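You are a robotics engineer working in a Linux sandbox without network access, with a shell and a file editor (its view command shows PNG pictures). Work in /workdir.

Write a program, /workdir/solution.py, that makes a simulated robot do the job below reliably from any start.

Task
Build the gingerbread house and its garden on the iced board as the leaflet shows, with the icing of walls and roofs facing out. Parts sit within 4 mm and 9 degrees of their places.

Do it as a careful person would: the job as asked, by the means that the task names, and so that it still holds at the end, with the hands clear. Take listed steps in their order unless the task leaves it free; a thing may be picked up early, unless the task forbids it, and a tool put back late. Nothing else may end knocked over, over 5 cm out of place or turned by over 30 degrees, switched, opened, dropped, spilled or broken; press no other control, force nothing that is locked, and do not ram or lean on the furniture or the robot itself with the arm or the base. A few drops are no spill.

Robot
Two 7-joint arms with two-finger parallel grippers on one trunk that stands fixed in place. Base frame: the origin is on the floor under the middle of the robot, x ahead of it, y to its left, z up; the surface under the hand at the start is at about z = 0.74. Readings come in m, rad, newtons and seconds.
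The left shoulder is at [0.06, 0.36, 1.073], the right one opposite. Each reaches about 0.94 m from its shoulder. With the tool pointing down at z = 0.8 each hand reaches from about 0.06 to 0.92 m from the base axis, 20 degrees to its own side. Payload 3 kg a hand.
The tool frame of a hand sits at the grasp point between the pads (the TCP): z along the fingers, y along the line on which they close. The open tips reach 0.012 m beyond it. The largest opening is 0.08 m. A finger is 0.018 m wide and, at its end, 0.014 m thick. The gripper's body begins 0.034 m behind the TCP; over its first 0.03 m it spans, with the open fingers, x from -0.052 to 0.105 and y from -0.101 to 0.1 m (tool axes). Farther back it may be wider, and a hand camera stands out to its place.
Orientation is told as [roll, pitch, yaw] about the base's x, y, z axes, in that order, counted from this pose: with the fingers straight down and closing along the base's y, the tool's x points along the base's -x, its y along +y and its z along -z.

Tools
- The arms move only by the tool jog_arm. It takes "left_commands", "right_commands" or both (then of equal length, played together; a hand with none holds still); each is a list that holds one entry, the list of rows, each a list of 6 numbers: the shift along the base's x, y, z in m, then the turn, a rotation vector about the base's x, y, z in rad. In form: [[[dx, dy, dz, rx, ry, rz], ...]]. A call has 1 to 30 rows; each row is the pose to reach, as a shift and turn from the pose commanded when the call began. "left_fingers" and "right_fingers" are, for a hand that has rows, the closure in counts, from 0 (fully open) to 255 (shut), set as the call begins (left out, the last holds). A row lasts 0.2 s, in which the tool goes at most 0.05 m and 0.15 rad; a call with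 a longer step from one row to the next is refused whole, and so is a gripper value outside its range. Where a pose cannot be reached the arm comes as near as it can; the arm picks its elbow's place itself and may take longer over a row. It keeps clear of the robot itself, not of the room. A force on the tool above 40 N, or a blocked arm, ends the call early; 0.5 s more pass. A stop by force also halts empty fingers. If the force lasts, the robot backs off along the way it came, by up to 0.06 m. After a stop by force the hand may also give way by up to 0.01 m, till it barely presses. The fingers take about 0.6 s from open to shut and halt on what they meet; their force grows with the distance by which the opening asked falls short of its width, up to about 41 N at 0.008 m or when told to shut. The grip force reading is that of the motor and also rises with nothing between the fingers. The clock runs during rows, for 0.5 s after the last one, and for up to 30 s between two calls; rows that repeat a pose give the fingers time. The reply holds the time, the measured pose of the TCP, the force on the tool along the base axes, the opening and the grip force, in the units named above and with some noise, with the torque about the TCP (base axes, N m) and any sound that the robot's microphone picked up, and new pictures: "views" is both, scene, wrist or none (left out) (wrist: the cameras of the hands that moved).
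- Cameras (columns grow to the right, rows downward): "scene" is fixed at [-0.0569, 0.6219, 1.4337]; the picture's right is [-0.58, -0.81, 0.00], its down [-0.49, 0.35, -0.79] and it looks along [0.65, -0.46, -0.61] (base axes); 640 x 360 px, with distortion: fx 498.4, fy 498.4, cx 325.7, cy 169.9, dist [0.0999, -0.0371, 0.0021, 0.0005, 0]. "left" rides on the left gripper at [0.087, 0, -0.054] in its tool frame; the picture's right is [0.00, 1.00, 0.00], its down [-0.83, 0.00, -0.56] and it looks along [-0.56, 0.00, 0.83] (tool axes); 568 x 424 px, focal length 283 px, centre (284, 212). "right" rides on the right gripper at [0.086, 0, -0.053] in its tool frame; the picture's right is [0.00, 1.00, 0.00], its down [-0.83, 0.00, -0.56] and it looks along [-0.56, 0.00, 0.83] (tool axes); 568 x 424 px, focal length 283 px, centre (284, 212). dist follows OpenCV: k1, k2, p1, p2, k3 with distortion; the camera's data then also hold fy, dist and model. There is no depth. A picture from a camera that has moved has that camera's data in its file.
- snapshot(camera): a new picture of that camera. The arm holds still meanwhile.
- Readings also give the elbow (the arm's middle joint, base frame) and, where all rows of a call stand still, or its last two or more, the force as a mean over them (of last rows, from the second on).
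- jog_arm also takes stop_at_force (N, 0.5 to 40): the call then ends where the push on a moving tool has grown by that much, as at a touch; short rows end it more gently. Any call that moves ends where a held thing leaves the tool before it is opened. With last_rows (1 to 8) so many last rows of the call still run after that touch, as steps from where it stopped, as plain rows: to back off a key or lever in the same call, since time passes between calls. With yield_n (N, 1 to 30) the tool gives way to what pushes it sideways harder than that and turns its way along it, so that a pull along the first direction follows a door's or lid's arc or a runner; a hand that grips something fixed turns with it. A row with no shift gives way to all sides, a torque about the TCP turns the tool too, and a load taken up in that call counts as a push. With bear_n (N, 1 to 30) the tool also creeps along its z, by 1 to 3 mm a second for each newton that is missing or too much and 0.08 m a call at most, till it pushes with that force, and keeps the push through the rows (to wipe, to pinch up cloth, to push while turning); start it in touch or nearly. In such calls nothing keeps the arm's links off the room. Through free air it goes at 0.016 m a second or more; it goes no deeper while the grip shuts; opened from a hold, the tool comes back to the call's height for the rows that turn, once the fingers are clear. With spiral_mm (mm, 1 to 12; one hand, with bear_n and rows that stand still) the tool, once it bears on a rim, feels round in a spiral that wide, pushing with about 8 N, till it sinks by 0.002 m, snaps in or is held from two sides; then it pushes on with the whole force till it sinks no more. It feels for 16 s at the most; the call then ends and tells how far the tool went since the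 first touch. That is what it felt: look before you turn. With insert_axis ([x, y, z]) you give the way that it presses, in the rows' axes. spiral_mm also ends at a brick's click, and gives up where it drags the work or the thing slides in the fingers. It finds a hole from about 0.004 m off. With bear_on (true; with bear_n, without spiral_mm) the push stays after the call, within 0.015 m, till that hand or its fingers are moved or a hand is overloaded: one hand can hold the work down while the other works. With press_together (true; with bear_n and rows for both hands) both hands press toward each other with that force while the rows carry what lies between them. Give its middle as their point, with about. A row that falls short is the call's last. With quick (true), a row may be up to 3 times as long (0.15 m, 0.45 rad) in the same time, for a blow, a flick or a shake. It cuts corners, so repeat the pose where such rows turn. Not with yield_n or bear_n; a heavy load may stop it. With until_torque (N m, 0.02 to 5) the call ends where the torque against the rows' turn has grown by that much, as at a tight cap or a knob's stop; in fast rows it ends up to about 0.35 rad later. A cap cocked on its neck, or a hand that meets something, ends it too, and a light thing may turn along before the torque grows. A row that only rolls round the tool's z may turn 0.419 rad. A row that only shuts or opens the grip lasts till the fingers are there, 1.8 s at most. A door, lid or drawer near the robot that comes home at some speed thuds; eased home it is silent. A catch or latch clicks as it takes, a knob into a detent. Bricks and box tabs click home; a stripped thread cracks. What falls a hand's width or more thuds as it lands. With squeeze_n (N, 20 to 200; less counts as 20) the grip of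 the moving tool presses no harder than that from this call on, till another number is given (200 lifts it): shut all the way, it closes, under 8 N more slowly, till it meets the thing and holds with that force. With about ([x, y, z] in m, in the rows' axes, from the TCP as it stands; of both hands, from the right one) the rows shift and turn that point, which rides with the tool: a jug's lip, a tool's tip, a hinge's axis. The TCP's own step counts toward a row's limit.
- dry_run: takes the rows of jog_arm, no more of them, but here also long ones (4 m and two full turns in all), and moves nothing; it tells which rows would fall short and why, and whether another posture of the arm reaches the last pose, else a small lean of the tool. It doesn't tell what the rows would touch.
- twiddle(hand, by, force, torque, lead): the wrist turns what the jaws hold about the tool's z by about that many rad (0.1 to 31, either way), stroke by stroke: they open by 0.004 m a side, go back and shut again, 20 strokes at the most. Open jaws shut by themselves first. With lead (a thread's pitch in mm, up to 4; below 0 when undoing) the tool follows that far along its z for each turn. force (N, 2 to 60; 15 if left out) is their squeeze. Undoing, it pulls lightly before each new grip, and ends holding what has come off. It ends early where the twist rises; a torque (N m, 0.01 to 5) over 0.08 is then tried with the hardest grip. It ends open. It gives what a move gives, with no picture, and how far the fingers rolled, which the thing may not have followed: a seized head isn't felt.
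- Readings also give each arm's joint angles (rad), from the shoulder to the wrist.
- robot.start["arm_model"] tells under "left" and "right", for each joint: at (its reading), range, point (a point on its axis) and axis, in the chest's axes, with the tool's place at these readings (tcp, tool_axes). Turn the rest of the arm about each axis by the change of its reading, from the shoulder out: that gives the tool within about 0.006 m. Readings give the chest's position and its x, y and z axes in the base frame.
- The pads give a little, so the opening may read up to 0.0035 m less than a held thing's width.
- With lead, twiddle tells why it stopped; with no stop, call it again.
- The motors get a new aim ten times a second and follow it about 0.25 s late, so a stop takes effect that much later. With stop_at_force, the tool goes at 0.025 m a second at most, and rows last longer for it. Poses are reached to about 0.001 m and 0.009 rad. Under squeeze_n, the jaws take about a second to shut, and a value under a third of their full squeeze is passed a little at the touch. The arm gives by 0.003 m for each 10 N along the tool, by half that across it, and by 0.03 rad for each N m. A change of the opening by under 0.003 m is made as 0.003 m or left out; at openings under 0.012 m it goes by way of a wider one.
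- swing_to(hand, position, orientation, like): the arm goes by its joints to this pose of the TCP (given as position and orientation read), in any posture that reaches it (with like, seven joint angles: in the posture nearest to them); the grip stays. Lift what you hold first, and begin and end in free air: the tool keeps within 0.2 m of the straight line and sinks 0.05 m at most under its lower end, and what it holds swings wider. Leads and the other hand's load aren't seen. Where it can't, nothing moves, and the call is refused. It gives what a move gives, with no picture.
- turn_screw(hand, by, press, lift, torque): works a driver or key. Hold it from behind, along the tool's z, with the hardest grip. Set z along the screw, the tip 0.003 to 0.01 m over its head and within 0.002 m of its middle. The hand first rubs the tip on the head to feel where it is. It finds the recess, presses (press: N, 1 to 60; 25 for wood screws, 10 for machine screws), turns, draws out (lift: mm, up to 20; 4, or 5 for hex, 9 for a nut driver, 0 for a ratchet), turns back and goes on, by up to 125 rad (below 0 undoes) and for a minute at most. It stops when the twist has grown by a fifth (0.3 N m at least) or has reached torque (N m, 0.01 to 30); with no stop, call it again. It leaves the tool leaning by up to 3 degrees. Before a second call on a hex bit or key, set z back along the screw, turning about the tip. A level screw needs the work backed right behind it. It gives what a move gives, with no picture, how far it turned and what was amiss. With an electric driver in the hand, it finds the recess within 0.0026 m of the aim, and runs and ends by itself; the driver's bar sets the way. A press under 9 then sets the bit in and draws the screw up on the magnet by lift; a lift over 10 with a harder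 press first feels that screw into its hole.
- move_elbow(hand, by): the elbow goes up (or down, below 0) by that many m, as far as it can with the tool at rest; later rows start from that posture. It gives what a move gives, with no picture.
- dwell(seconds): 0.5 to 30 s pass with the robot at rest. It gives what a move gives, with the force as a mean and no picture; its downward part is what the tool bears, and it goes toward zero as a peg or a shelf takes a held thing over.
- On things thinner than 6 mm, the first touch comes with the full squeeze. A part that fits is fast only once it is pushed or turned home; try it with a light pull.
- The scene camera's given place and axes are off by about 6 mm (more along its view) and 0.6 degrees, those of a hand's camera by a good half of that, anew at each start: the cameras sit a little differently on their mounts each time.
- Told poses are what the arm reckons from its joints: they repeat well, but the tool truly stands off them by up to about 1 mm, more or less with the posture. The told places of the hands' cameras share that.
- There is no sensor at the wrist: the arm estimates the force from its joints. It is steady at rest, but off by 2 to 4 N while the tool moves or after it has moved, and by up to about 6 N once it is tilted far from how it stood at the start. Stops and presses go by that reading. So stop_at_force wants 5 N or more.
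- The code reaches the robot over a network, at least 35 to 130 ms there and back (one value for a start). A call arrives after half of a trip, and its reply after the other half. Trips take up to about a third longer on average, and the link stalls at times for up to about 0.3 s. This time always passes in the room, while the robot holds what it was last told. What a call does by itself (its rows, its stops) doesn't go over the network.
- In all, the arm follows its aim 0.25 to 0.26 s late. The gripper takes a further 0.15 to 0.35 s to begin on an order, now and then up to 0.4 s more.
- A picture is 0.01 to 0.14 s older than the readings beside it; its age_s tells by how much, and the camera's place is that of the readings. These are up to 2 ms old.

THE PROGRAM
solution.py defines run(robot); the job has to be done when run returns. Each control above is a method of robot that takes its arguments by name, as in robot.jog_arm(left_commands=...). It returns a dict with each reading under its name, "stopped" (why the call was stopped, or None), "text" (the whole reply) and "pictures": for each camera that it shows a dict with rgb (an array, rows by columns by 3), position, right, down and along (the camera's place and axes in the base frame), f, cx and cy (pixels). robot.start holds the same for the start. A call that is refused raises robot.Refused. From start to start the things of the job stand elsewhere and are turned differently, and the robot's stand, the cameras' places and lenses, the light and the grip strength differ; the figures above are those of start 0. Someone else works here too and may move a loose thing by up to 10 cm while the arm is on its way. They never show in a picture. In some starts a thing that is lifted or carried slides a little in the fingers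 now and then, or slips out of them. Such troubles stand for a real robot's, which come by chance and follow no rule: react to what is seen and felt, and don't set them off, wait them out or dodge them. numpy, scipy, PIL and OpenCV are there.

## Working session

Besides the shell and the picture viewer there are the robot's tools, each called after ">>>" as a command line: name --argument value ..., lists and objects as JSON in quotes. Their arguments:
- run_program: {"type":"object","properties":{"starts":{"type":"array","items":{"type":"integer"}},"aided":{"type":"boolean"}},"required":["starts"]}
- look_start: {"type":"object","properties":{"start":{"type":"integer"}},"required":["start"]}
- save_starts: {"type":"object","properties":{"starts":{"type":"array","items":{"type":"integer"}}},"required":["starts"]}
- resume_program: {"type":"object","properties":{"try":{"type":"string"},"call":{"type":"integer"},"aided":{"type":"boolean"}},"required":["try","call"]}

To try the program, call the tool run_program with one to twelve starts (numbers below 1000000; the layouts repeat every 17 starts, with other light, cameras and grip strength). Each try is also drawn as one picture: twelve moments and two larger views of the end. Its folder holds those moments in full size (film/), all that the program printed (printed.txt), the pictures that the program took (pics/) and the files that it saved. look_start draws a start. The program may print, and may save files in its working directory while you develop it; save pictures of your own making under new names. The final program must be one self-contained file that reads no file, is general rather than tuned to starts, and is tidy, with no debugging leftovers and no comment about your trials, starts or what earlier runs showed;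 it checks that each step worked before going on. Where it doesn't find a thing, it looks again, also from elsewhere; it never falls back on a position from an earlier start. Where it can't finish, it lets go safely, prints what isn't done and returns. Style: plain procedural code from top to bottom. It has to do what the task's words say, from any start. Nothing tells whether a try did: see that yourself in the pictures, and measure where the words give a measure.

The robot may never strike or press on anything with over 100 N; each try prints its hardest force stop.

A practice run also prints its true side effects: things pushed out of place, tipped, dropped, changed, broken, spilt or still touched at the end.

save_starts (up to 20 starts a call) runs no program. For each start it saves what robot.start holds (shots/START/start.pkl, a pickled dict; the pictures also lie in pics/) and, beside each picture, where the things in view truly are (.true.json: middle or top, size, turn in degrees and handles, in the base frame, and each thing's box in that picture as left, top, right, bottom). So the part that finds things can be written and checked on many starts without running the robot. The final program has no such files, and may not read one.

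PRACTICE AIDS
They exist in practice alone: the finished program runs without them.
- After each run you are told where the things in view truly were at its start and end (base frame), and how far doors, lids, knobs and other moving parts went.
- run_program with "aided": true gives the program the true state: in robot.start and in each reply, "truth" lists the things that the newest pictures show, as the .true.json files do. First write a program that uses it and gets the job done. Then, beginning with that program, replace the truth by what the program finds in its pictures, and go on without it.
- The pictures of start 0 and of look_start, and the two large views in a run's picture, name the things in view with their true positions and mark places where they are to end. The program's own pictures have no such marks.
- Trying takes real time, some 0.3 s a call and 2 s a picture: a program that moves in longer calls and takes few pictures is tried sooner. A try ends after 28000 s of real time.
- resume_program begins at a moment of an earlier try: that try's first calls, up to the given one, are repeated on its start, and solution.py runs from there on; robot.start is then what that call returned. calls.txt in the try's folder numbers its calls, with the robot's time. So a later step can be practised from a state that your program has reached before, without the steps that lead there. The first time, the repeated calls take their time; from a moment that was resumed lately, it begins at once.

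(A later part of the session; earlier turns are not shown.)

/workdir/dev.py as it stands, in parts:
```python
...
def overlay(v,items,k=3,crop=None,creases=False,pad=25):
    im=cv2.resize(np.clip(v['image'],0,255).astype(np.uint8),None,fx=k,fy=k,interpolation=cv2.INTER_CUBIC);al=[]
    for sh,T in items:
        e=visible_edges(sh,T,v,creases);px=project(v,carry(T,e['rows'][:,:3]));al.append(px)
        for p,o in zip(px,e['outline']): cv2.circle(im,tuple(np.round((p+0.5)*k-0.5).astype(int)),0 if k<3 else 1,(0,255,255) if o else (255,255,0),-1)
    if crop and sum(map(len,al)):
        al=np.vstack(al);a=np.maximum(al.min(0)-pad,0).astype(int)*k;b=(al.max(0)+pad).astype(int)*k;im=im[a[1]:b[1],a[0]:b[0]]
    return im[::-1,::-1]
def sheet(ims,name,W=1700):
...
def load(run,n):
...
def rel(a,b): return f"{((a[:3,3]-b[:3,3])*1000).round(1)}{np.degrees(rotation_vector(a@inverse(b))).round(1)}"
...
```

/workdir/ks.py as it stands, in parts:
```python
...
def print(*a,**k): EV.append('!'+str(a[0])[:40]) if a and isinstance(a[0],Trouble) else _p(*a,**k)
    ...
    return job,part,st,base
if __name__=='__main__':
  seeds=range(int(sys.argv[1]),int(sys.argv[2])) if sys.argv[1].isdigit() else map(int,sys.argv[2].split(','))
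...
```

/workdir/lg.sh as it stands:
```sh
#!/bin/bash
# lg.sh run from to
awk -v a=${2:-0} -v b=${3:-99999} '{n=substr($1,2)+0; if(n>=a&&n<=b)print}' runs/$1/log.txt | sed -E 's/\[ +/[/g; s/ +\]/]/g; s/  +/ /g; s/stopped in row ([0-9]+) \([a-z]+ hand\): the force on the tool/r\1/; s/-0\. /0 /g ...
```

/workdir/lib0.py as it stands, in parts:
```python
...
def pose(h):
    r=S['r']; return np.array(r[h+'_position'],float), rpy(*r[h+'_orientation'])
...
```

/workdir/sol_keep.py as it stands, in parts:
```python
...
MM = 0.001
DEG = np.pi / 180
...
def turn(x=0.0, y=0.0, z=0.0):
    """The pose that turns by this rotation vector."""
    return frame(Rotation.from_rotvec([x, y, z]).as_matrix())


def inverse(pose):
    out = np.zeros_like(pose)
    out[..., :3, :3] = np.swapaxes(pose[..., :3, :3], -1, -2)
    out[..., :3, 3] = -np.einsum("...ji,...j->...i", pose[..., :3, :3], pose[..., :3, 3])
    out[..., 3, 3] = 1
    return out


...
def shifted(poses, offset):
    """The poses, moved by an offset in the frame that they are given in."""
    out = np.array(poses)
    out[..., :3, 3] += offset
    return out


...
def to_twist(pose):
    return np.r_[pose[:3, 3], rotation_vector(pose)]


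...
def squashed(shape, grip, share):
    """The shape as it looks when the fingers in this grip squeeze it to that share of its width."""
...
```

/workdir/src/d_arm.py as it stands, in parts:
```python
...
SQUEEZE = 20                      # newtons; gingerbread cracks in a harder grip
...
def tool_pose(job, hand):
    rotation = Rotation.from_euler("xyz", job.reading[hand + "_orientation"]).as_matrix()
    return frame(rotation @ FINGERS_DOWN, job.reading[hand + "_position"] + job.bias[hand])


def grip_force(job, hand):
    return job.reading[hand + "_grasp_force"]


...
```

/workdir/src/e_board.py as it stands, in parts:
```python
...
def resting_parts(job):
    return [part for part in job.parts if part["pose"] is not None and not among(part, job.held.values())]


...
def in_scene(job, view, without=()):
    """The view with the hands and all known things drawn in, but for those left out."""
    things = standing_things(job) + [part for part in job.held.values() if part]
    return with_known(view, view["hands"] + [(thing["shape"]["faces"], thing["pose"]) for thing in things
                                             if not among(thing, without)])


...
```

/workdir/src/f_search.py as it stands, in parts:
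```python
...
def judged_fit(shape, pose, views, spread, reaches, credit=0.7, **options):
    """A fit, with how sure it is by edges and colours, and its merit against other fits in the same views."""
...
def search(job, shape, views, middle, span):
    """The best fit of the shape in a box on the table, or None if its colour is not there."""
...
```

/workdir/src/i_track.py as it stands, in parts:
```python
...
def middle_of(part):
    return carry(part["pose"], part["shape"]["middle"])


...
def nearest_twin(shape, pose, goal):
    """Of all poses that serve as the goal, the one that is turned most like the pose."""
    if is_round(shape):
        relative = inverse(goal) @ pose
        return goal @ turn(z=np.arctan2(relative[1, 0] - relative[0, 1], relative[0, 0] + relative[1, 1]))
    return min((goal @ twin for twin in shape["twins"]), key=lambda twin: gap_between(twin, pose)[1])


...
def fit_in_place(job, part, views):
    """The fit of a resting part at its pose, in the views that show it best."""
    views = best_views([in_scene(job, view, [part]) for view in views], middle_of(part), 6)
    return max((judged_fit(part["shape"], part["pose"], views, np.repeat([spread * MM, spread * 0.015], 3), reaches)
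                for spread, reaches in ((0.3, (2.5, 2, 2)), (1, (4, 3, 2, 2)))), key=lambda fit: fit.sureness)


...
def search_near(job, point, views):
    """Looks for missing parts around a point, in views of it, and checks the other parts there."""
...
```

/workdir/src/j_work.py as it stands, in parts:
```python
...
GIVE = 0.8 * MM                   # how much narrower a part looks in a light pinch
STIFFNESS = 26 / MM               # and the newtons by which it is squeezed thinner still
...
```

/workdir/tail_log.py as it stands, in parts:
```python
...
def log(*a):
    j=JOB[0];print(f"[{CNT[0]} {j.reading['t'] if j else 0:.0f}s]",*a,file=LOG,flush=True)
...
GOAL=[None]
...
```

View /workdir/pics/a.png

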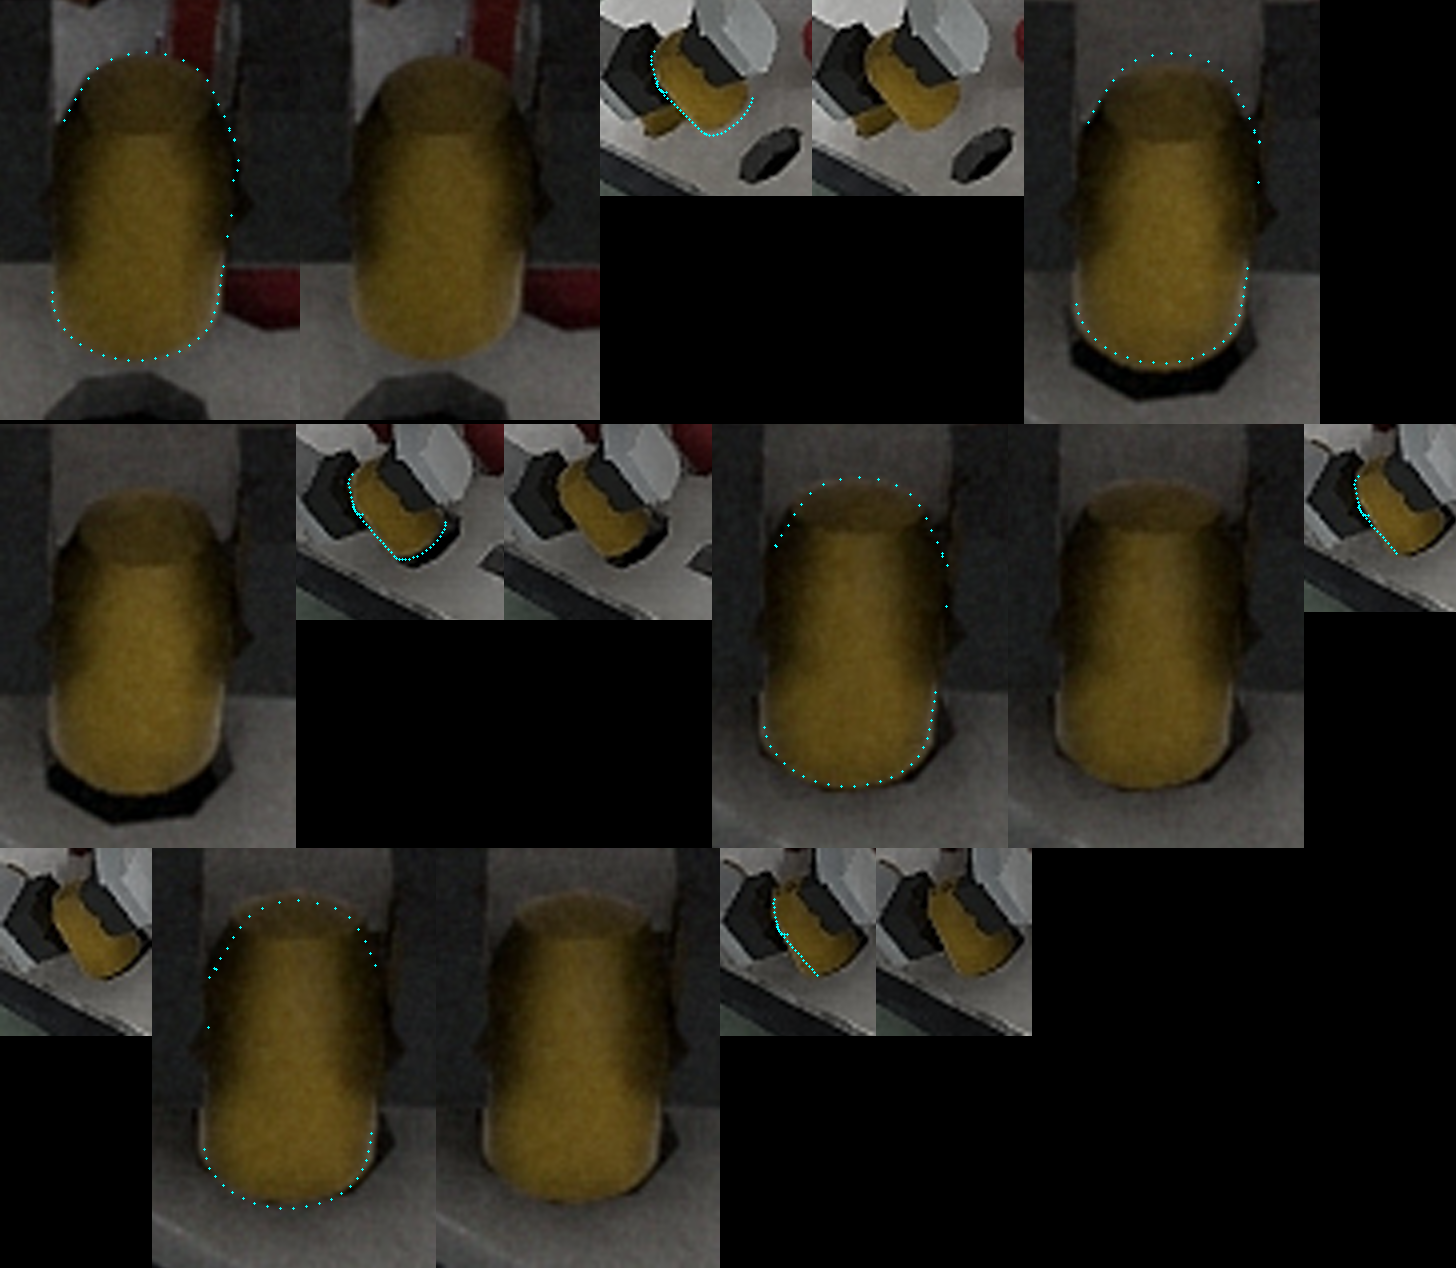

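```bash
cd /workdir; export OMP_NUM_THREADS=1 OPENBLAS_NUM_THREADS=1; cat tail_log.py | head -150; sed -n '/^def fit_pose/,/^def calibrate/p' src/c_vision.py | head -90
```

```text
import pickle,time,traceback,json
np.set_printoptions(suppress=True,linewidth=200,precision=2)
LOG=open('log.txt','w');CNT=[0];JOB=[None];ONLY=globals().get('ONLY',99);SAVE=globals().get('SAVE',True)
def log(*a):
    j=JOB[0];print(f"[{CNT[0]} {j.reading['t'] if j else 0:.0f}s]",*a,file=LOG,flush=True)
def slim(v): return {k:x for k,x in v.items() if k not in('image','maps','depth','known','gains','edges')}
def state(job):
    return dict(parts=[(p['kind'],p['pose']) for p in job.parts],held={h:[i for i,p in enumerate(job.parts) if p is job.held[h]] for h in HANDS},in_hand=dict(job.in_hand),width=dict(job.width),board=job.board and job.board['pose'],table=job.table,
      leaflet=job.leaflet and job.leaflet['pose'],racks=[(f['pose'],f['shape']['box']) for f in job.fixtures[2:]],mount=job.mount,offset=job.offset,bias=job.bias,sag=dict(job.sag),balance=job.balance,lens=job.lens,arms=job.arms,aim=dict(job.aim),setbacks=job.setbacks,
      reading={k:v for k,v in job.reading.items() if k!='pictures'},calls=CNT[0])
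def dump(name,job,views=(),**k):
    if SAVE:
        vs=[]
        for v in views:
            v=slim(v);p=dict(v['picture']);p['rgb']=cv2.imencode('.jpg',p['rgb'][...,::-1],[1,97,cv2.IMWRITE_JPEG_SAMPLING_FACTOR,cv2.IMWRITE_JPEG_SAMPLING_FACTOR_444])[1];v['picture']=p;vs.append(v)
        pickle.dump(dict(state(job),views=vs,**k),open(f'd{CNT[0]:04d}_{name}.pkl','wb'))
def tw(T): t=to_twist(T);return f"{(t[:3]*1000).round(1)}{np.degrees(t[3:]).round(1)}"
def rel(a,b): return f"{((a[:3,3]-b[:3,3])*1000).round(1)}{np.degrees(rotation_vector(a@inverse(b))).round(1)}"
def tru(job,part,pose):
    T=[t for t in job.reading.get('truth') or [] if part['kind'].split()[-1] in t['name']]
    if not T: return ''
    c=carry(pose,part['shape']['corners']);c=(c.min(0)+c.max(0))/2;t=min(T,key=lambda t:np.linalg.norm(c-t['centre']))
    return f" TRUE{((np.array(t['centre'])-c)*1000).round(1)} yaw{t['yaw']} tilt{t['tilt']}"
def desc(h,base=None):
    T=(h.stop.pose if base is None else base)@h.grip if base is not None or hasattr(h,'stop') else h.grip
    return f"{h.hand[0]} w{h.width*1000:.0f} p{(h.grip[:3,3]*1000).round().astype(int)} z{T[:3,2].round(2)} c{h.cost:.1f}"+(f" g{h.gap*1000:.1f} s{h.stop.cost:.1f}" if hasattr(h,'gap') else '')
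def wrap(name,before=None,after=None):
    f=globals()[name]
    def g(*a,**k):
        c=before(*a,**k) if before else None;t0=time.process_time()
        r=f(*a,**k)
        if after: after(r,time.process_time()-t0,*a,**k)
        return r
    globals()[name]=g
class Spy:
    def __init__(s,r): s.r=r;s.start=r.start;s.Refused=r.Refused
    def __getattr__(s,n):
        def f(**k):
            CNT[0]+=1;r=getattr(s.r,n)(**k)
            if n=='jog_arm' and r['stopped']:
                h='left' if 'left_commands' in k else 'right';log('  STOP',h,r['stopped'][:70],'F',r[h+'_ft_force'],'at',r[h+'_position'])
            return r
        return f
GOAL=[None]
wrap('find_plan',None,lambda P,t,job,part,stops,without=():log("  try without",[p["kind"] for p in without],bool(P)) if without else (dump('plan',job,part=[i for i,p in enumerate(job.parts) if p is part][0],stops=stops),log('PLAN',part['kind'],f'{t:.0f}s',P and (desc(P.first)+' > '+(desc(P.last)+(' GOAL' if any(P.last.stop is s for s in stops) else ' REST') if P.last else 'MEET '+desc(P.taker,P.meeting)+str(P.meeting[:3,3]))))))
wrap('pushing_plan',None,lambda P,t,job,part:log('PUSH',part['kind'],f'{t:.0f}s',P and (P.hand,P.opening,tw(P.start),P.stroke*1000)))
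wrap('rough_plan',None,lambda P,t,job,part:log('ROUGH',part['kind'],f'{t:.0f}s',P and desc(P.first)))
wrap('turning_plan',None,lambda P,t,job,part:log('TURN',part['kind'],f'{t:.0f}s',P and desc(P.first)+' > '+desc(P.last)))
wrap('set_down',lambda job,hand:log('SETDOWN',hand))
wrap('glance_over',None,lambda r,t,job,*a:job.doubts and log('  DOUBTS',job.doubts,f'{t:.0f}s'))
wrap('put',lambda job,part,hold:GOAL.__setitem__(0,hold.stop.pose))
wrap('watch',None,lambda r,t,job,hold,*a:log('  watch',f'{t:.0f}s',job.watching and (tw(job.watching.aim@job.lens[job.watching.hand]),job.watching.shown is not None and round(job.watching.shown[2,3]-job.watching.pose[2,3],2))))
def _hb(job,hand,views,*a): PRE[0]=shifted(tool_pose(job,hand),job.sag[hand])@job.in_hand[hand]
def _held(r,t,job,hand,views,*a):
    p=job.held[hand];fit=TR[0];dump('held',job,views,hand=hand,fit=fit.pose,start=PRE[0])
    g=GOAL[0] if GOAL[0] is not None else fit.pose
    log(f"  held s{fit.sureness:.2f} n{fit.evidence} {TR[1]} ch",rel(fit.pose,PRE[0]),'goal',rel(fit.pose,nearest_twin(p['shape'],fit.pose,g)),tru(job,p,fit.pose))
PRE=[None];TR=[None,None,None];ALL=[]
wrap('fit_held',_hb,_held)
def _tr(r,t,job,shape,pose,*a): TR[:]=r,('stay' if r is ALL[0] else f'MOVED from {ALL[0].sureness:.2f}')+f'/{len(ALL)}',pose;LAST[0]=(r,pose)
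wrap('tracked_fit',lambda *a:ALL.clear(),_tr)
LAST=[None]
wrap('judged_fit',None,lambda r,t,shape,pose,*a,**k:(LAST.__setitem__(0,(r,pose)),ALL.append(r) if len(ALL)<30 else 0))
def _tv(v,t,job,hand): VIEWS.append(v);del VIEWS[:-2]
VIEWS=[];wrap('take_view',None,_tv)
def _co(job,part,hold,tool):
    r,p=LAST[0];dump('grip',job,VIEWS[-1:],fit=r.pose,start=p,kind=part['kind']);log(f"  grip s{r.sureness:.2f} c{r.colour:.1f} n{r.evidence} {TR[1]}",rel(r.pose,p),tru(job,part,r.pose))
wrap('close_on',_co,lambda r,t,job,part,hold,tool:log('  opening',job.reading[hold.hand+'_opening'],f'w{hold.width*1e3:.1f}',grip_force(job,hold.hand),'F',job.reading[hold.hand+'_ft_force']))
def _cp(r,t,job,part,hand):
    dump('placed',job,VIEWS);log('  PLACED',part['kind'],f's{TR[0].sureness:.2f} n{TR[0].evidence} {TR[1]}',part['pose'] is not None and (rel(part['pose'],nearest_twin(part['shape'],part['pose'],GOAL[0]))+tru(job,part,part['pose'])))
wrap('check_placed',None,_cp)
_review=review
def review(job,part,views,doubt):
    old=part['pose'];_review(job,part,views,doubt)
    if part['pose'] is not old: log('  REVIEW',part['kind'],'lost' if part['pose'] is None else rel(part['pose'],old),f"s{LAST[0][0].sureness:.2f}")
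wrap('search_near',lambda job,point,views:dump('near',job,views,point=point),lambda r,t,job,point,views:log('  NEAR',point,f'{t:.0f}s missing',[p['kind'] for p in missing_parts(job)],len(r)))
wrap('search_table',lambda job:dump('table',job,job.overview),lambda r,t,job:log('  TABLE',f'{t:.0f}s missing',[p['kind'] for p in missing_parts(job)],len(r)))
wrap('calibrate',lambda job,views,things,r:len(things)>1 and dump('calib',job,views),lambda r,t,job,views,things,re:log('  CALIB',f'{r:.2f} {t:.0f}s',tw(things[0]['pose']),[(tw(job.mount[h]),(job.offset[h]*1000).round(1),(job.bias[h]*1000).round(1)) for h in HANDS]))
wrap('search',None,lambda r,t,job,shape,*a:log('    search',[k for k in SHAPES if SHAPES[k] is shape][0],r and f"s{r.sureness:.2f} {tw(r.pose)}") if job.fixtures[2:] and not job.overview or r is None or r.sureness<.6 else None)
_init=Trouble.__init__
def _ti(s,*a):
    _init(s,*a);log('TROUBLE',*a,LAST[0] and f"s{LAST[0][0].sureness:.2f} n{LAST[0][0].evidence}")
    if JOB[0].board: dump('trouble',JOB[0],VIEWS,fit=LAST[0] and LAST[0][0].pose)
Trouble.__init__=_ti
wrap('new_job',None,lambda job,t,robot:JOB.__setitem__(0,job))
T0=time.time()
def _wo(job,step):
    if STEPS.index(step)>=ONLY if False else [s['name'] for s in STEPS].index(step['name'])>=ONLY: raise SystemError('only')
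    if time.time()-T0>globals().get('CAP',9999): log('CAP');raise SystemError('cap')
    log('STEP',step['name'])
wrap('work_on',_wo)
_run=run
def run(robot):
    t0=time.time()
    try: _run(Spy(robot))
    except SystemError: pass
    except Exception: log(traceback.format_exc());print(traceback.format_exc()[-600:])
    job=JOB[0];dump('end',job);print(f'{CNT[0]} calls {time.time()-t0:.0f}s real {time.process_time():.0f}s cpu {__import__("resource").getrusage(0).ru_maxrss>>10}MB')
    if job.board:
        for st in STEPS:
            ps=[p for p in job.parts if p['kind']==st['kind'] and p['pose'] is not None];g=job.board['pose']@st['pose']
            if ps: p=min(ps,key=lambda p:misfit(p['shape'],p['pose'],g)[0]);log('END',st['name'],rel(p['pose'],nearest_twin(p['shape'],p['pose'],g)))
def fit_pose(shape, pose, views, spread, reaches, about=None, creases=False):
    """Moves a shape till its edges lie on those in the views.

    The pose stays near its first value by spread: shifts and turns in the frame about, or the shape's middle.
    Gives the pose, the share of its edges that was found, and how many of their points were in sight."""
    about = pose @ shift(*shape["middle"]) if about is None else about
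    held, twist = inverse(about) @ pose, np.zeros(6)
    for count, reach in enumerate(reaches):
        if count % 2 == 0:
            edges = [visible_edges(shape, pose, view, creases) for view in views]
        matches = [(*match_edges(seen, pose, view, reach), seen["telling"]) for seen, view in zip(edges, views)]
        points, gradient, misses, weights, strength, telling = [np.concatenate(column) for column in zip(*matches)]
        effect = motion_effect(points, gradient, shifted(about, about[:3, :3] @ twist[:3]))
        step = robust_solve(effect, misses, weights, twist, spread, max(reach / 3, 0.7))
        twist += step
        pose = about @ from_twist(twist) @ held
    found = (strength > 0.35) & (np.abs(misses - effect @ step) < 1.2)
    return pose, (found & telling).sum() / (telling.sum() + 5), telling.sum()
```

```bash
cd /workdir; export OMP_NUM_THREADS=1 OPENBLAS_NUM_THREADS=1; cat > t88.py <<'E'
from dev import *
import sys
def setup(run,n):
    job,vs,d=load(run,n+'_held');hand=d['hand'];part=job.held[hand];shape=part['shape']
    squeezed = GIVE + min(grip_force(job, hand), SQUEEZE) / STIFFNESS
    shape = squashed(shape, inverse(job.in_hand[hand]), 1 - squeezed / job.width[hand])
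    tool = shifted(tool_pose(job, hand), job.sag[hand])
    return job,d,shape,tool,[in_scene(job,v,[part]) for v in vs]
if __name__=='__main__':
  for n in sys.argv[2].split(','):
    job,d,shape,tool,views=setup(sys.argv[1],n);pose=d['fit']
    spread = np.array([4 * MM, 3 * 0.3 * MM, 4 * MM, 3 * 0.005, 0.07, 3 * 0.005])
    f=judged_fit(shape,pose,views,np.minimum(spread, np.repeat([0.25 * MM, 0.003], 3)),(2.5,2,2),about=tool,creases=True)
    print(n,'fit',f'{f.sureness:.2f} m{f.merit*1e3:.3f} n{f.evidence}')
    out=[]
    for a in range(-40,41,10):
        st=tool@turn(y=a*DEG)@inverse(tool)@pose
        f=judged_fit(shape,st,views,spread,(9, 7, 5, 4, 3, 2, 2, 2),about=tool,creases=True)
        c=to_twist(inverse(tool)@f.pose@inverse(pose)@tool)
        out.append(f"{a}:{np.degrees(c[4]):.0f} s{f.sureness:.2f} m{f.merit*1e3:.3f}")
    print('   ',' | '.join(out))
E
python t88.py 042_start174 0696,0700,0721,0725,0729,0733,0737,0762,0766,0770,0792,0796,0800
```

```text
0696 fit 0.75 m0.518 n115
    -40:-36 s0.40 m0.249 | -30:-23 s0.52 m0.349 | -20:-11 s0.77 m0.596 | -10:-3 s0.78 m0.554 | 0:-2 s0.71 m0.489 | 10:1 s0.73 m0.495 | 20:10 s0.62 m0.393 | 30:28 s0.51 m0.252 | 40:42 s0.46 m0.177
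0700 fit 0.70 m0.387 n69
    -40:-36 s0.62 m0.416 | -30:-24 s0.70 m0.465 | -20:-19 s0.77 m0.564 | -10:-12 s0.72 m0.471 | 0:0 s0.57 m0.291 | 10:9 s0.61 m0.246 | 20:16 s0.54 m0.223 | 30:32 s0.38 m0.117 | 40:41 s0.34 m0.129
0721 fit 0.79 m0.549 n105
    -40:-39 s0.42 m0.216 | -30:-27 s0.51 m0.330 | -20:-9 s0.69 m0.462 | -10:-4 s0.75 m0.535 | 0:-2 s0.80 m0.555 | 10:2 s0.81 m0.565 | 20:6 s0.77 m0.482 | 30:26 s0.49 m0.263 | 40:38 s0.50 m0.223
0725 fit 0.74 m0.480 n110
    -40:-38 s0.45 m0.284 | -30:-25 s0.54 m0.373 | -20:-12 s0.66 m0.502 | -10:-1 s0.72 m0.510 | 0:0 s0.78 m0.518 | 10:3 s0.77 m0.510 | 20:9 s0.75 m0.474 | 30:24 s0.55 m0.298 | 40:40 s0.50 m0.221
0729 fit 0.81 m0.580 n94
    -40:-39 s0.44 m0.262 | -30:-29 s0.50 m0.309 | -20:-16 s0.50 m0.394 | -10:-2 s0.80 m0.609 | 0:2 s0.81 m0.550 | 10:8 s0.78 m0.551 | 20:13 s0.78 m0.524 | 30:23 s0.66 m0.398 | 40:36 s0.51 m0.265
0733 fit 0.73 m0.574 n113
    -40:-38 s0.44 m0.254 | -30:-28 s0.51 m0.308 | -20:-16 s0.60 m0.426 | -10:-6 s0.61 m0.478 | 0:3 s0.76 m0.529 | 10:9 s0.70 m0.493 | 20:10 s0.68 m0.473 | 30:20 s0.71 m0.409 | 40:35 s0.50 m0.226
0737 fit 0.73 m0.586 n94
    -40:-40 s0.39 m0.230 | -30:-27 s0.42 m0.278 | -20:-8 s0.56 m0.327 | -10:-5 s0.73 m0.563 | 0:-0 s0.70 m0.516 | 10:6 s0.75 m0.514 | 20:13 s0.81 m0.551 | 30:24 s0.61 m0.377 | 40:35 s0.62 m0.320
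0762 fit 0.48 m0.250 n106
    -40:-40 s0.03 m0.001 | -30:-28 s0.06 m0.001 | -20:-18 s0.14 m0.015 | -10:-6 s0.45 m0.224 | 0:1 s0.47 m0.248 | 10:11 s0.38 m0.157 | 20:20 s0.34 m0.107 | 30:29 s0.35 m0.081 | 40:38 s0.35 m0.065
0766 fit 0.55 m0.269 n103
    -40:-40 s0.03 m0.001 | -30:-29 s0.13 m0.012 | -20:-16 s0.41 m0.186 | -10:-8 s0.43 m0.208 | 0:3 s0.57 m0.273 | 10:13 s0.47 m0.265 | 20:21 s0.37 m0.122 | 30:29 s0.48 m0.149 | 40:38 s0.41 m0.087
0770 fit 0.47 m0.220 n87
    -40:-40 s0.02 m0.000 | -30:-29 s0.03 m0.001 | -20:-15 s0.32 m0.178 | -10:-7 s0.43 m0.230 | 0:2 s0.51 m0.255 | 10:12 s0.49 m0.261 | 20:20 s0.45 m0.180 | 30:30 s0.44 m0.133 | 40:39 s0.31 m0.088
0792 fit 0.42 m0.170 n108
    -40:-40 s0.02 m0.001 | -30:-28 s0.33 m0.138 | -20:-16 s0.33 m0.146 | -10:-10 s0.36 m0.140 | 0:1 s0.37 m0.138 | 10:5 s0.35 m0.121 | 20:17 s0.34 m0.111 | 30:30 s0.19 m0.031 | 40:40 s0.15 m0.020
0796 fit 0.44 m0.225 n91
    -40:-36 s0.39 m0.146 | -30:-21 s0.44 m0.224 | -20:-16 s0.36 m0.180 | -10:-11 s0.32 m0.149 | 0:2 s0.34 m0.125 | 10:6 s0.35 m0.130 | 20:13 s0.46 m0.134 | 30:28 s0.56 m0.179 | 40:40 s0.59 m0.188
0800 fit 0.68 m0.360 n67
    -40:-40 s0.54 m0.293 | -30:-30 s0.57 m0.266 | -20:-19 s0.54 m0.291 | -10:-2 s0.62 m0.321 | 0:0 s0.71 m0.375 | 10:8 s0.67 m0.355 | 20:20 s0.56 m0.256 | 30:28 s0.47 m0.197 | 40:39 s0.46 m0.157
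```

```bash
cd /workdir; cat > t89.py <<'E'
import glob,re
rows=[]
for f in sorted(glob.glob('runs/03[4-9]_*/log.txt')+glob.glob('runs/04*/log.txt')):
    L=open(f).read().split('\n');cur=[]
    for l in L:
        if ' PLAN ' in l: cur=[l]
        else: cur.append(l)
        if 'PLACED' in l and 'gumdrop' in l and 'GOAL' in cur[0]:
            held=[c for c in cur if ' held ' in c];stops=[c for c in cur if 'STOP' in c]
            num=lambda s:[float(x) for x in s.split()]
            g=re.search(r'goal \[(.*?)\]\[(.*?)\]',held[-1]);p=re.search(r'PLACED \w+ gumdrop s(\S+) n(\d+) (.*?) \[(.*?)\]',l)
            s=float(re.findall(r' s(\d\.\d) GOAL',cur[0])[0])
            rows.append((f.split('/')[1],l.split()[0],len(held),len(stops),num(g[1]),s,float(p[1]),num(p[4]),[float(re.search(r'held s(\S+)',h)[1]) for h in held]))
import numpy as np
print(len(rows))
for r in rows:
    if r[3]>0 or r[6]<0.6 or np.hypot(*r[7][:2])>1.6: print(r)
print(np.percentile([r[6] for r in rows],[1,5,10,25,50]),np.percentile([x for r in rows for x in r[8]],[1,5,10,25,50]),np.percentile([np.hypot(*r[7][:2]) for r in rows],[50,90,95,99]))
E
python t89.py | cut -c1-200
```

```text
49
('041_start163', '[736', 3, 0, [0.2, -0.3, 1.1], 0.5, 0.59, [0.2, -0.3, -5.1], [0.62, 0.7, 0.69])
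('042_start174', '[741', 5, 2, [1.3, 0.4, 5.3], 0.0, 0.57, [3.6, 1.0, -2.0], [0.77, 0.72, 0.79, 0.73, 0.71])
('042_start174', '[774', 3, 2, [0.5, -0.1, 6.3], 0.0, 0.59, [4.9, -0.9, 0.4], [0.51, 0.47, 0.48])
[0.5796 0.602  0.806  0.89   0.91  ] [0.4512 0.54   0.61   0.6625 0.73  ] [0.2236068  0.76546684 0.85205148 4.38405109]
```

```bash
cd /workdir; cat > t90.py <<'E'
import glob,re,numpy as np
for f in sorted(glob.glob('runs/03[0-9]_*/log.txt')+glob.glob('runs/04*/log.txt')):
    L=open(f).read().split('\n');plan='';k=0
    for l in L:
        if ' PLAN ' in l: plan=l;k=0
        if ' held ' in l and 'MEET' not in plan and 'None' not in plan:
            g=re.search(r'goal \[(.*?)\]\[(.*?)\]',l);k+=1
            a=np.array([float(x) for x in g[2].split()]);p=np.array([float(x) for x in g[1].split()])
            if np.linalg.norm(a)>9 and np.linalg.norm(p)<200: print(f.split('/')[1],l.split()[0],plan.split('PLAN')[1][:16],k,p,a,re.search(r'held s(\S+)',l)[1])
E
python t90.py | cut -c1-150; ./lg.sh 042_start174 807 900 170 | grep -v ' held\|watch' | head -40
```

```text
037_start163 [667  window gable 3s 1 [  0.8 -32.3  80.9] [-18.4   0.    0.3] 0.07
[807 1619s] DOUBTS [array([0.71, 0.1 , 0.89])] 1s
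[808 1620s] TROUBLE the yellow gumdrop does not go in s0.00 n0
[834 1658s] REVIEW roof [8.2 1.4 0.7][-0.2 0.1 -0.1] s0.22
[834 1658s] REVIEW chimney lost s0.49
[834 1658s] REVIEW ridge [2. -0.5 0.6][0 0. -0.8] s0.57
[834 1658s] REVIEW roof lost s0.15
[834 1658s] search roof s0.57 [757.8 88.8 799.6][120. 9.1 -16.2]
[834 1658s] search chimney s0.32 [693.9 133.3 867.6][73.5 -63.7 -82.5]
[834 1658s] NEAR [0.71 0.1 0.89] 6s missing ['chimney'] 1
[872 1697s] REVIEW roof [-1.2 0.2 1.8][-0.4 -0.1 0.1] s0.25
[872 1697s] REVIEW tall fir tip [-0.5 -0.9 2.4][0 0. 0.2] s0.61
[872 1697s] search chimney s0.31 [694.7 135.5 878.3][66.4 -70.2 -67.9]
[872 1697s] search chimney s0.29 [685.8 139.7 849.1][50.8 -44. -84.3]
[872 1697s] NEAR [0.67 0.13 0.87] 7s missing ['chimney'] 1
[893 1738s] search chimney s0.30 [669.5 162. 838.5][3.6 54.6 -167.9]
[893 1738s] TABLE 1s missing ['chimney'] 1Traceback (most recent call last):
  File "/workdir/t90.py", line 8, in <module>
    a=np.array([float(x) for x in g[2].split()]);p=np.array([float(x) for x in g[1].split()])
                                  ~^^^
TypeError: 'NoneType' object is not subscriptable
```

```bash
cd /workdir; export OMP_NUM_THREADS=1 OPENBLAS_NUM_THREADS=1; ls runs/042_start174 | grep -E 'near|table' | head; cat > t91.py <<'E'
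from dev import *
import sys
job,vs,d=load(sys.argv[1],sys.argv[2])
print([(t['name'],np.round(t['centre'],4).tolist(),t['yaw'],t['tilt']) for t in job.reading['truth'] if any(k in t['name'] for k in('roof','chim','ridge','gable','wall','board'))])
old=[p['pose'] for p in job.parts]
_review=review
def review(job,part,views,doubt):
    o=part['pose'];f=fit_in_place(job,part,views);_review(job,part,views,doubt)
    print('  review',part['kind'],f's{f.sureness:.2f} c{f.colour:.2f} n{f.evidence}','same' if part['pose'] is o else 'lost' if part['pose'] is None else rel(part['pose'],o))
search_near(job,d['point'],vs)
for p,o in zip(job.parts,old):
    if p['pose'] is not o: print(p['kind'],p['pose'] is not None and o is not None and rel(p['pose'],nearest_twin(p['shape'],p['pose'],o)),p['pose'] is not None and middle_of(p))
ims=[]
for v in vs[:8]:
    ps=[p for p in resting_parts(job) if p['kind'] in('roof','chimney','ridge')]
    ims.append(cv2.resize(overlay(in_scene(job,v,ps),[(p['shape'],p['pose']) for p in ps],3,True),None,fx=.7,fy=.7,interpolation=cv2.INTER_AREA))
sheet(ims,'a',1700)
E
python t91.py 042_start174 0834_near
```

```text
d0071_table.pkl
d0095_near.pkl
d0128_near.pkl
d0159_near.pkl
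d0834_near.pkl
d0872_near.pkl
d0893_table.pkl
d0921_near.pkl
d0940_table.pkl
d0952_near.pkl
[('gingerbread side wall', [0.711, 0.133, 0.792], 180.0, 1), ('gingerbread side wall', [0.711, 0.067, 0.792], 0.0, 1), ('gingerbread door gable', [0.668, 0.101, 0.814], -90.0, 3), ('gingerbread window gable', [0.754, 0.101, 0.814], 90.0, 2), ('gingerbread roof', [0.726, 0.065, 0.848], -90.0, 45), ('gingerbread roof', [0.718, 0.137, 0.848], -90.0, 45), ('gingerbread ridge', [0.714, 0.101, 0.865], 0.0, 0), ('gingerbread chimney', [0.715, 0.101, 0.89], 90.0, 0)]
roof [8.3 1.4 0.7][-0.2  0.1 -0.1] [0.717 0.136 0.848]
roof [ 40.   63.2 -17.9][158.9  -2.3 -13.4] [0.744 0.086 0.783]
ridge [ 2.  -0.5  0.6][-0.   0.  -0.8] [0.711 0.1   0.865]
chimney False False
```

View /workdir/pics/a.png

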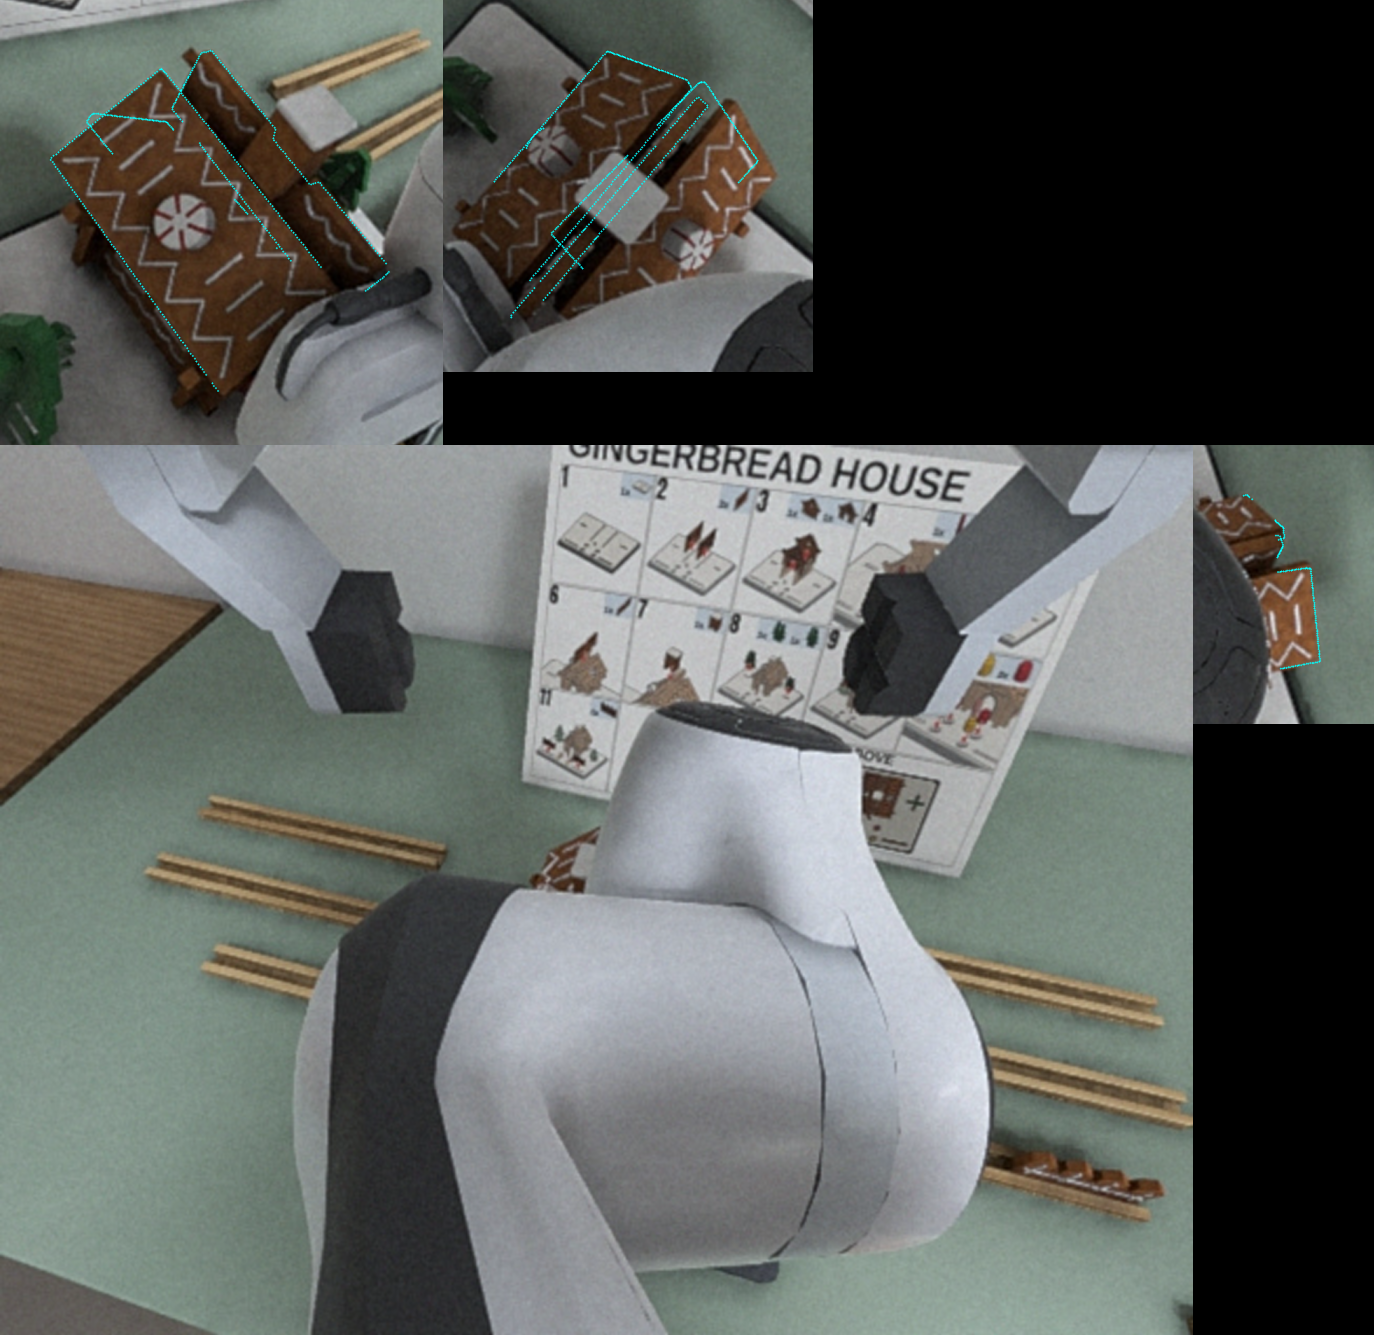

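```bash
cd /workdir; sed -n '/^def try_travel/,$p' src/d_arm.py; grep -n "^def \|^class " src/d_arm.py src/e_board.py src/h_corner.py; sed -n '/^def find_plan/,/^def turning_plan/p' src/g_plan.py
```

```text
def try_travel(job, hand, goal, opening=None):
    """Takes the hand to the goal by a clear route, if there is one. Empty fingers narrow before, or widen after."""
    now = job.reading[hand + "_opening"]
    opening = now if opening is None else opening
    route = find_route(job, hand, goal, surroundings(job, other_than=hand), min(now, opening))
    if route is None:
        return False
    if opening < now - 1 * MM:
        set_opening(job, hand, opening)
    for stretch in route:
        if gap_between(job.aim[hand], stretch[-1])[0] > 1.5 * MM or gap_between(job.aim[hand], stretch[-1])[1] > 0.015:
            stopped = follow(job, hand, stretch, 30 * MM if job.held[hand] else 45 * MM)
            if stopped == OUT_OF_REACH:
                raise Blocked(f"the {hand} hand falls short on its way")
            if stopped:
                job.doubts.append(np.r_[job.aim[hand][:2, 3], job.table + 0.03])
                raise Trouble(f"the {hand} hand was stopped on its way: {stopped}")
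    if opening > now + 1 * MM:
        set_opening(job, hand, opening)
    return True


def park(job, hand):
    """Takes the hand to its own side, well above the table. A load stays over the table, and low."""
    shoulder = job.arms[hand]["points"][0]
    goals = [frame(FINGERS_DOWN, (shoulder[0] + ahead, shoulder[1] + SIDE[hand] * out, job.table + height))
             for ahead, out, height in PARKS]
    if job.held[hand]:
        goals = [frame(rotation, carry(job.board["pose"], np.array([-0.05, SIDE[hand] * out, 0.2])))
                 for rotation in (job.aim[hand][:3, :3], FINGERS_DOWN) for out in (0.2, 0.3)]
    for _ in range(3):
        if any(gap_between(job.aim[hand], goal)[0] < 5 * MM or try_travel(job, hand, goal) for goal in goals):
            if not job.held[hand] and is_twisted(job, hand):
                untwist(job, hand)
            return True
        if not step_aside(job, hand):
            break
    return False


def step_aside(job, hand):
    """Draws the hand straight toward its own side, without turning it. Gives whether there was room for that."""
    around, opening = surroundings(job, other_than=hand), job.reading[hand + "_opening"]
    for way in SIDESTEPS * (1, SIDE[hand], 1):
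        path = subdivide(job.aim[hand], [job.aim[hand], shifted(job.aim[hand], way)], 15 * MM, 1)
        seeds = np.tile(joint_angles(job, hand), (len(path), 1))
        if path_is_clear(job, hand, path, seeds, around, opening, 8 * MM) and robot_agrees(job, hand, path):
            return not follow(job, hand, path[-1:], 30 * MM)
    return False


def is_twisted(job, hand):
    return np.abs(joint_angles(job, hand)[[0, 2, 4]]).max() > 2


def untwist(job, hand):
    """Brings the parked arm back to its usual posture."""
    usual = solve_joints(job.arms[hand], job.aim[hand][None])[0][0]
    try:
        job.reading = job.robot.swing_to(hand=hand, position=list(job.reading[hand + "_position"]),
                                         orientation=list(job.reading[hand + "_orientation"]), like=usual.tolist())
    except job.robot.Refused:
        return
    job.aim[hand] = tool_pose(job, hand)


def travel(job, hand, goal, opening=None):
    """Takes the hand to the goal. The other hand makes way if it has to."""
    if try_travel(job, hand, goal, opening):
        return
    if not job.held[OTHER[hand]] and park(job, OTHER[hand]) and try_travel(job, hand, goal, opening):
        return
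    if not (park(job, hand) and try_travel(job, hand, goal, opening)):
        raise Blocked(f"the {hand} hand finds no way")
src/d_arm.py:25:class Dropped(Trouble):
src/d_arm.py:29:def hand_boxes(opening):
src/d_arm.py:34:def box_corners(boxes):
src/d_arm.py:38:def box_points(boxes, spacing):
src/d_arm.py:44:def tool_pose(job, hand):
src/d_arm.py:49:def grip_force(job, hand):
src/d_arm.py:53:def joint_angles(job, hand):
src/d_arm.py:57:def plain_posture(joints):
src/d_arm.py:64:def forward(arm, joints):
src/d_arm.py:80:def read_arm(start, hand):
src/d_arm.py:91:def solve_joints(arm, poses, joints=None, bounds="limits"):
src/d_arm.py:126:def link_balls(arm, joints):
src/d_arm.py:133:def surroundings(job, without=(), other_than=None):
src/d_arm.py:152:def hand_skin(millimetres):
src/d_arm.py:158:def hand_points(pose, opening, margin=2 * MM):
src/d_arm.py:163:def gather(table, groups, slabs=()):
src/d_arm.py:169:def boxes_clearance(around, pose, boxes, horizon=25 * MM):
src/d_arm.py:183:def links_clearance(around, balls):
src/d_arm.py:190:def setbacks_at(job, hand, tools, radius):
src/d_arm.py:195:def rows_to(job, hand, poses):
src/d_arm.py:205:def blend(a, b, share):
src/d_arm.py:210:def subdivide(start, poses, step, swing):
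src/d_arm.py:220:def jog(job, hand, poses, **options):
src/d_arm.py:243:def follow(job, hand, poses, step, **options):
src/d_arm.py:258:def set_opening(job, hand, opening):
src/d_arm.py:272:def robot_agrees(job, hand, path):
src/d_arm.py:282:def path_is_clear(job, hand, path, seeds, around, opening, room):
src/d_arm.py:301:def find_route(job, hand, goal, around, opening):
src/d_arm.py:332:def try_travel(job, hand, goal, opening=None):
src/d_arm.py:354:def park(job, hand):
src/d_arm.py:372:def step_aside(job, hand):
src/d_arm.py:383:def is_twisted(job, hand):
src/d_arm.py:387:def untwist(job, hand):
src/d_arm.py:398:def travel(job, hand, goal, opening=None):
src/e_board.py:5:def resting_parts(job):
src/e_board.py:9:def standing_things(job):
src/e_board.py:13:def hand_faces(job, hand):
src/e_board.py:18:def take_view(job, hand):
src/e_board.py:27:def in_scene(job, view, without=()):
src/e_board.py:34:def cameras_around(target, distances):
src/e_board.py:45:def hidden_share(camera, points, things):
src/e_board.py:50:def viewpoints(job, hand, cameras, cost, points=None, blockers=(), keep_off=()):
src/e_board.py:76:def aim_camera(job, hand, choices):
src/e_board.py:80:def look_at(job, hand, target, heading, dip, distance):
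src/e_board.py:88:def spot_board(views, height):
src/e_board.py:116:def white_balance(views, board):
src/e_board.py:128:def calibrate(job, views, things, reaches):
src/e_board.py:170:def tie_tool_to_camera(job, hand, views):
src/e_board.py:180:def find_board(job):
src/h_corner.py:5:def leaning_tools(job, count, lean):
src/h_corner.py:14:def rough_grip(job, part, points, tool):
src/h_corner.py:39:def rough_plan(job, part):
src/h_corner.py:57:def laying_poses(job, hand):
src/h_corner.py:77:def pushing_ways(job, part, around):
src/h_corner.py:93:def fingers_behind(job, part, way, opening):
src/h_corner.py:106:def pushing_plan(job, part):
def find_plan(job, part, stops, without=()):
    """The next leg of the part's way to one of the stops: a first hold, and a last hold or a meeting of the hands."""
    around = surroundings(job, [part, *without])
    grips = grips_of(part["shape"])
    starts = [SimpleNamespace(hand=hand, grip=inverse(job.in_hand[hand]), width=job.width[hand], cost=0)
              for hand in HANDS if job.held[hand] is part]
    needed = -0.5 * MM if starts else 0.6 * MM
    starts = starts or first_holds(job, part, around)
    direct = carrying(job, starts, stops, around, needed)
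    if not starts or not stops or (direct and direct.cost < AWKWARD):
        return direct
    ends = varied(all_holds(job, grips, stops, around), 40)
    starts, rests = varied(starts, 25), waiting_stops(job, part, around) + slot_stops(job, part, around)
    return (by_way_of_a_rest(job, part, starts, ends, rests, around, direct.cost - 1 if direct else np.inf) or direct
            or by_passing(job, part, starts, ends, around) or by_passing_twice(job, part, starts, ends, around))


def turning_plan(job, part):
```

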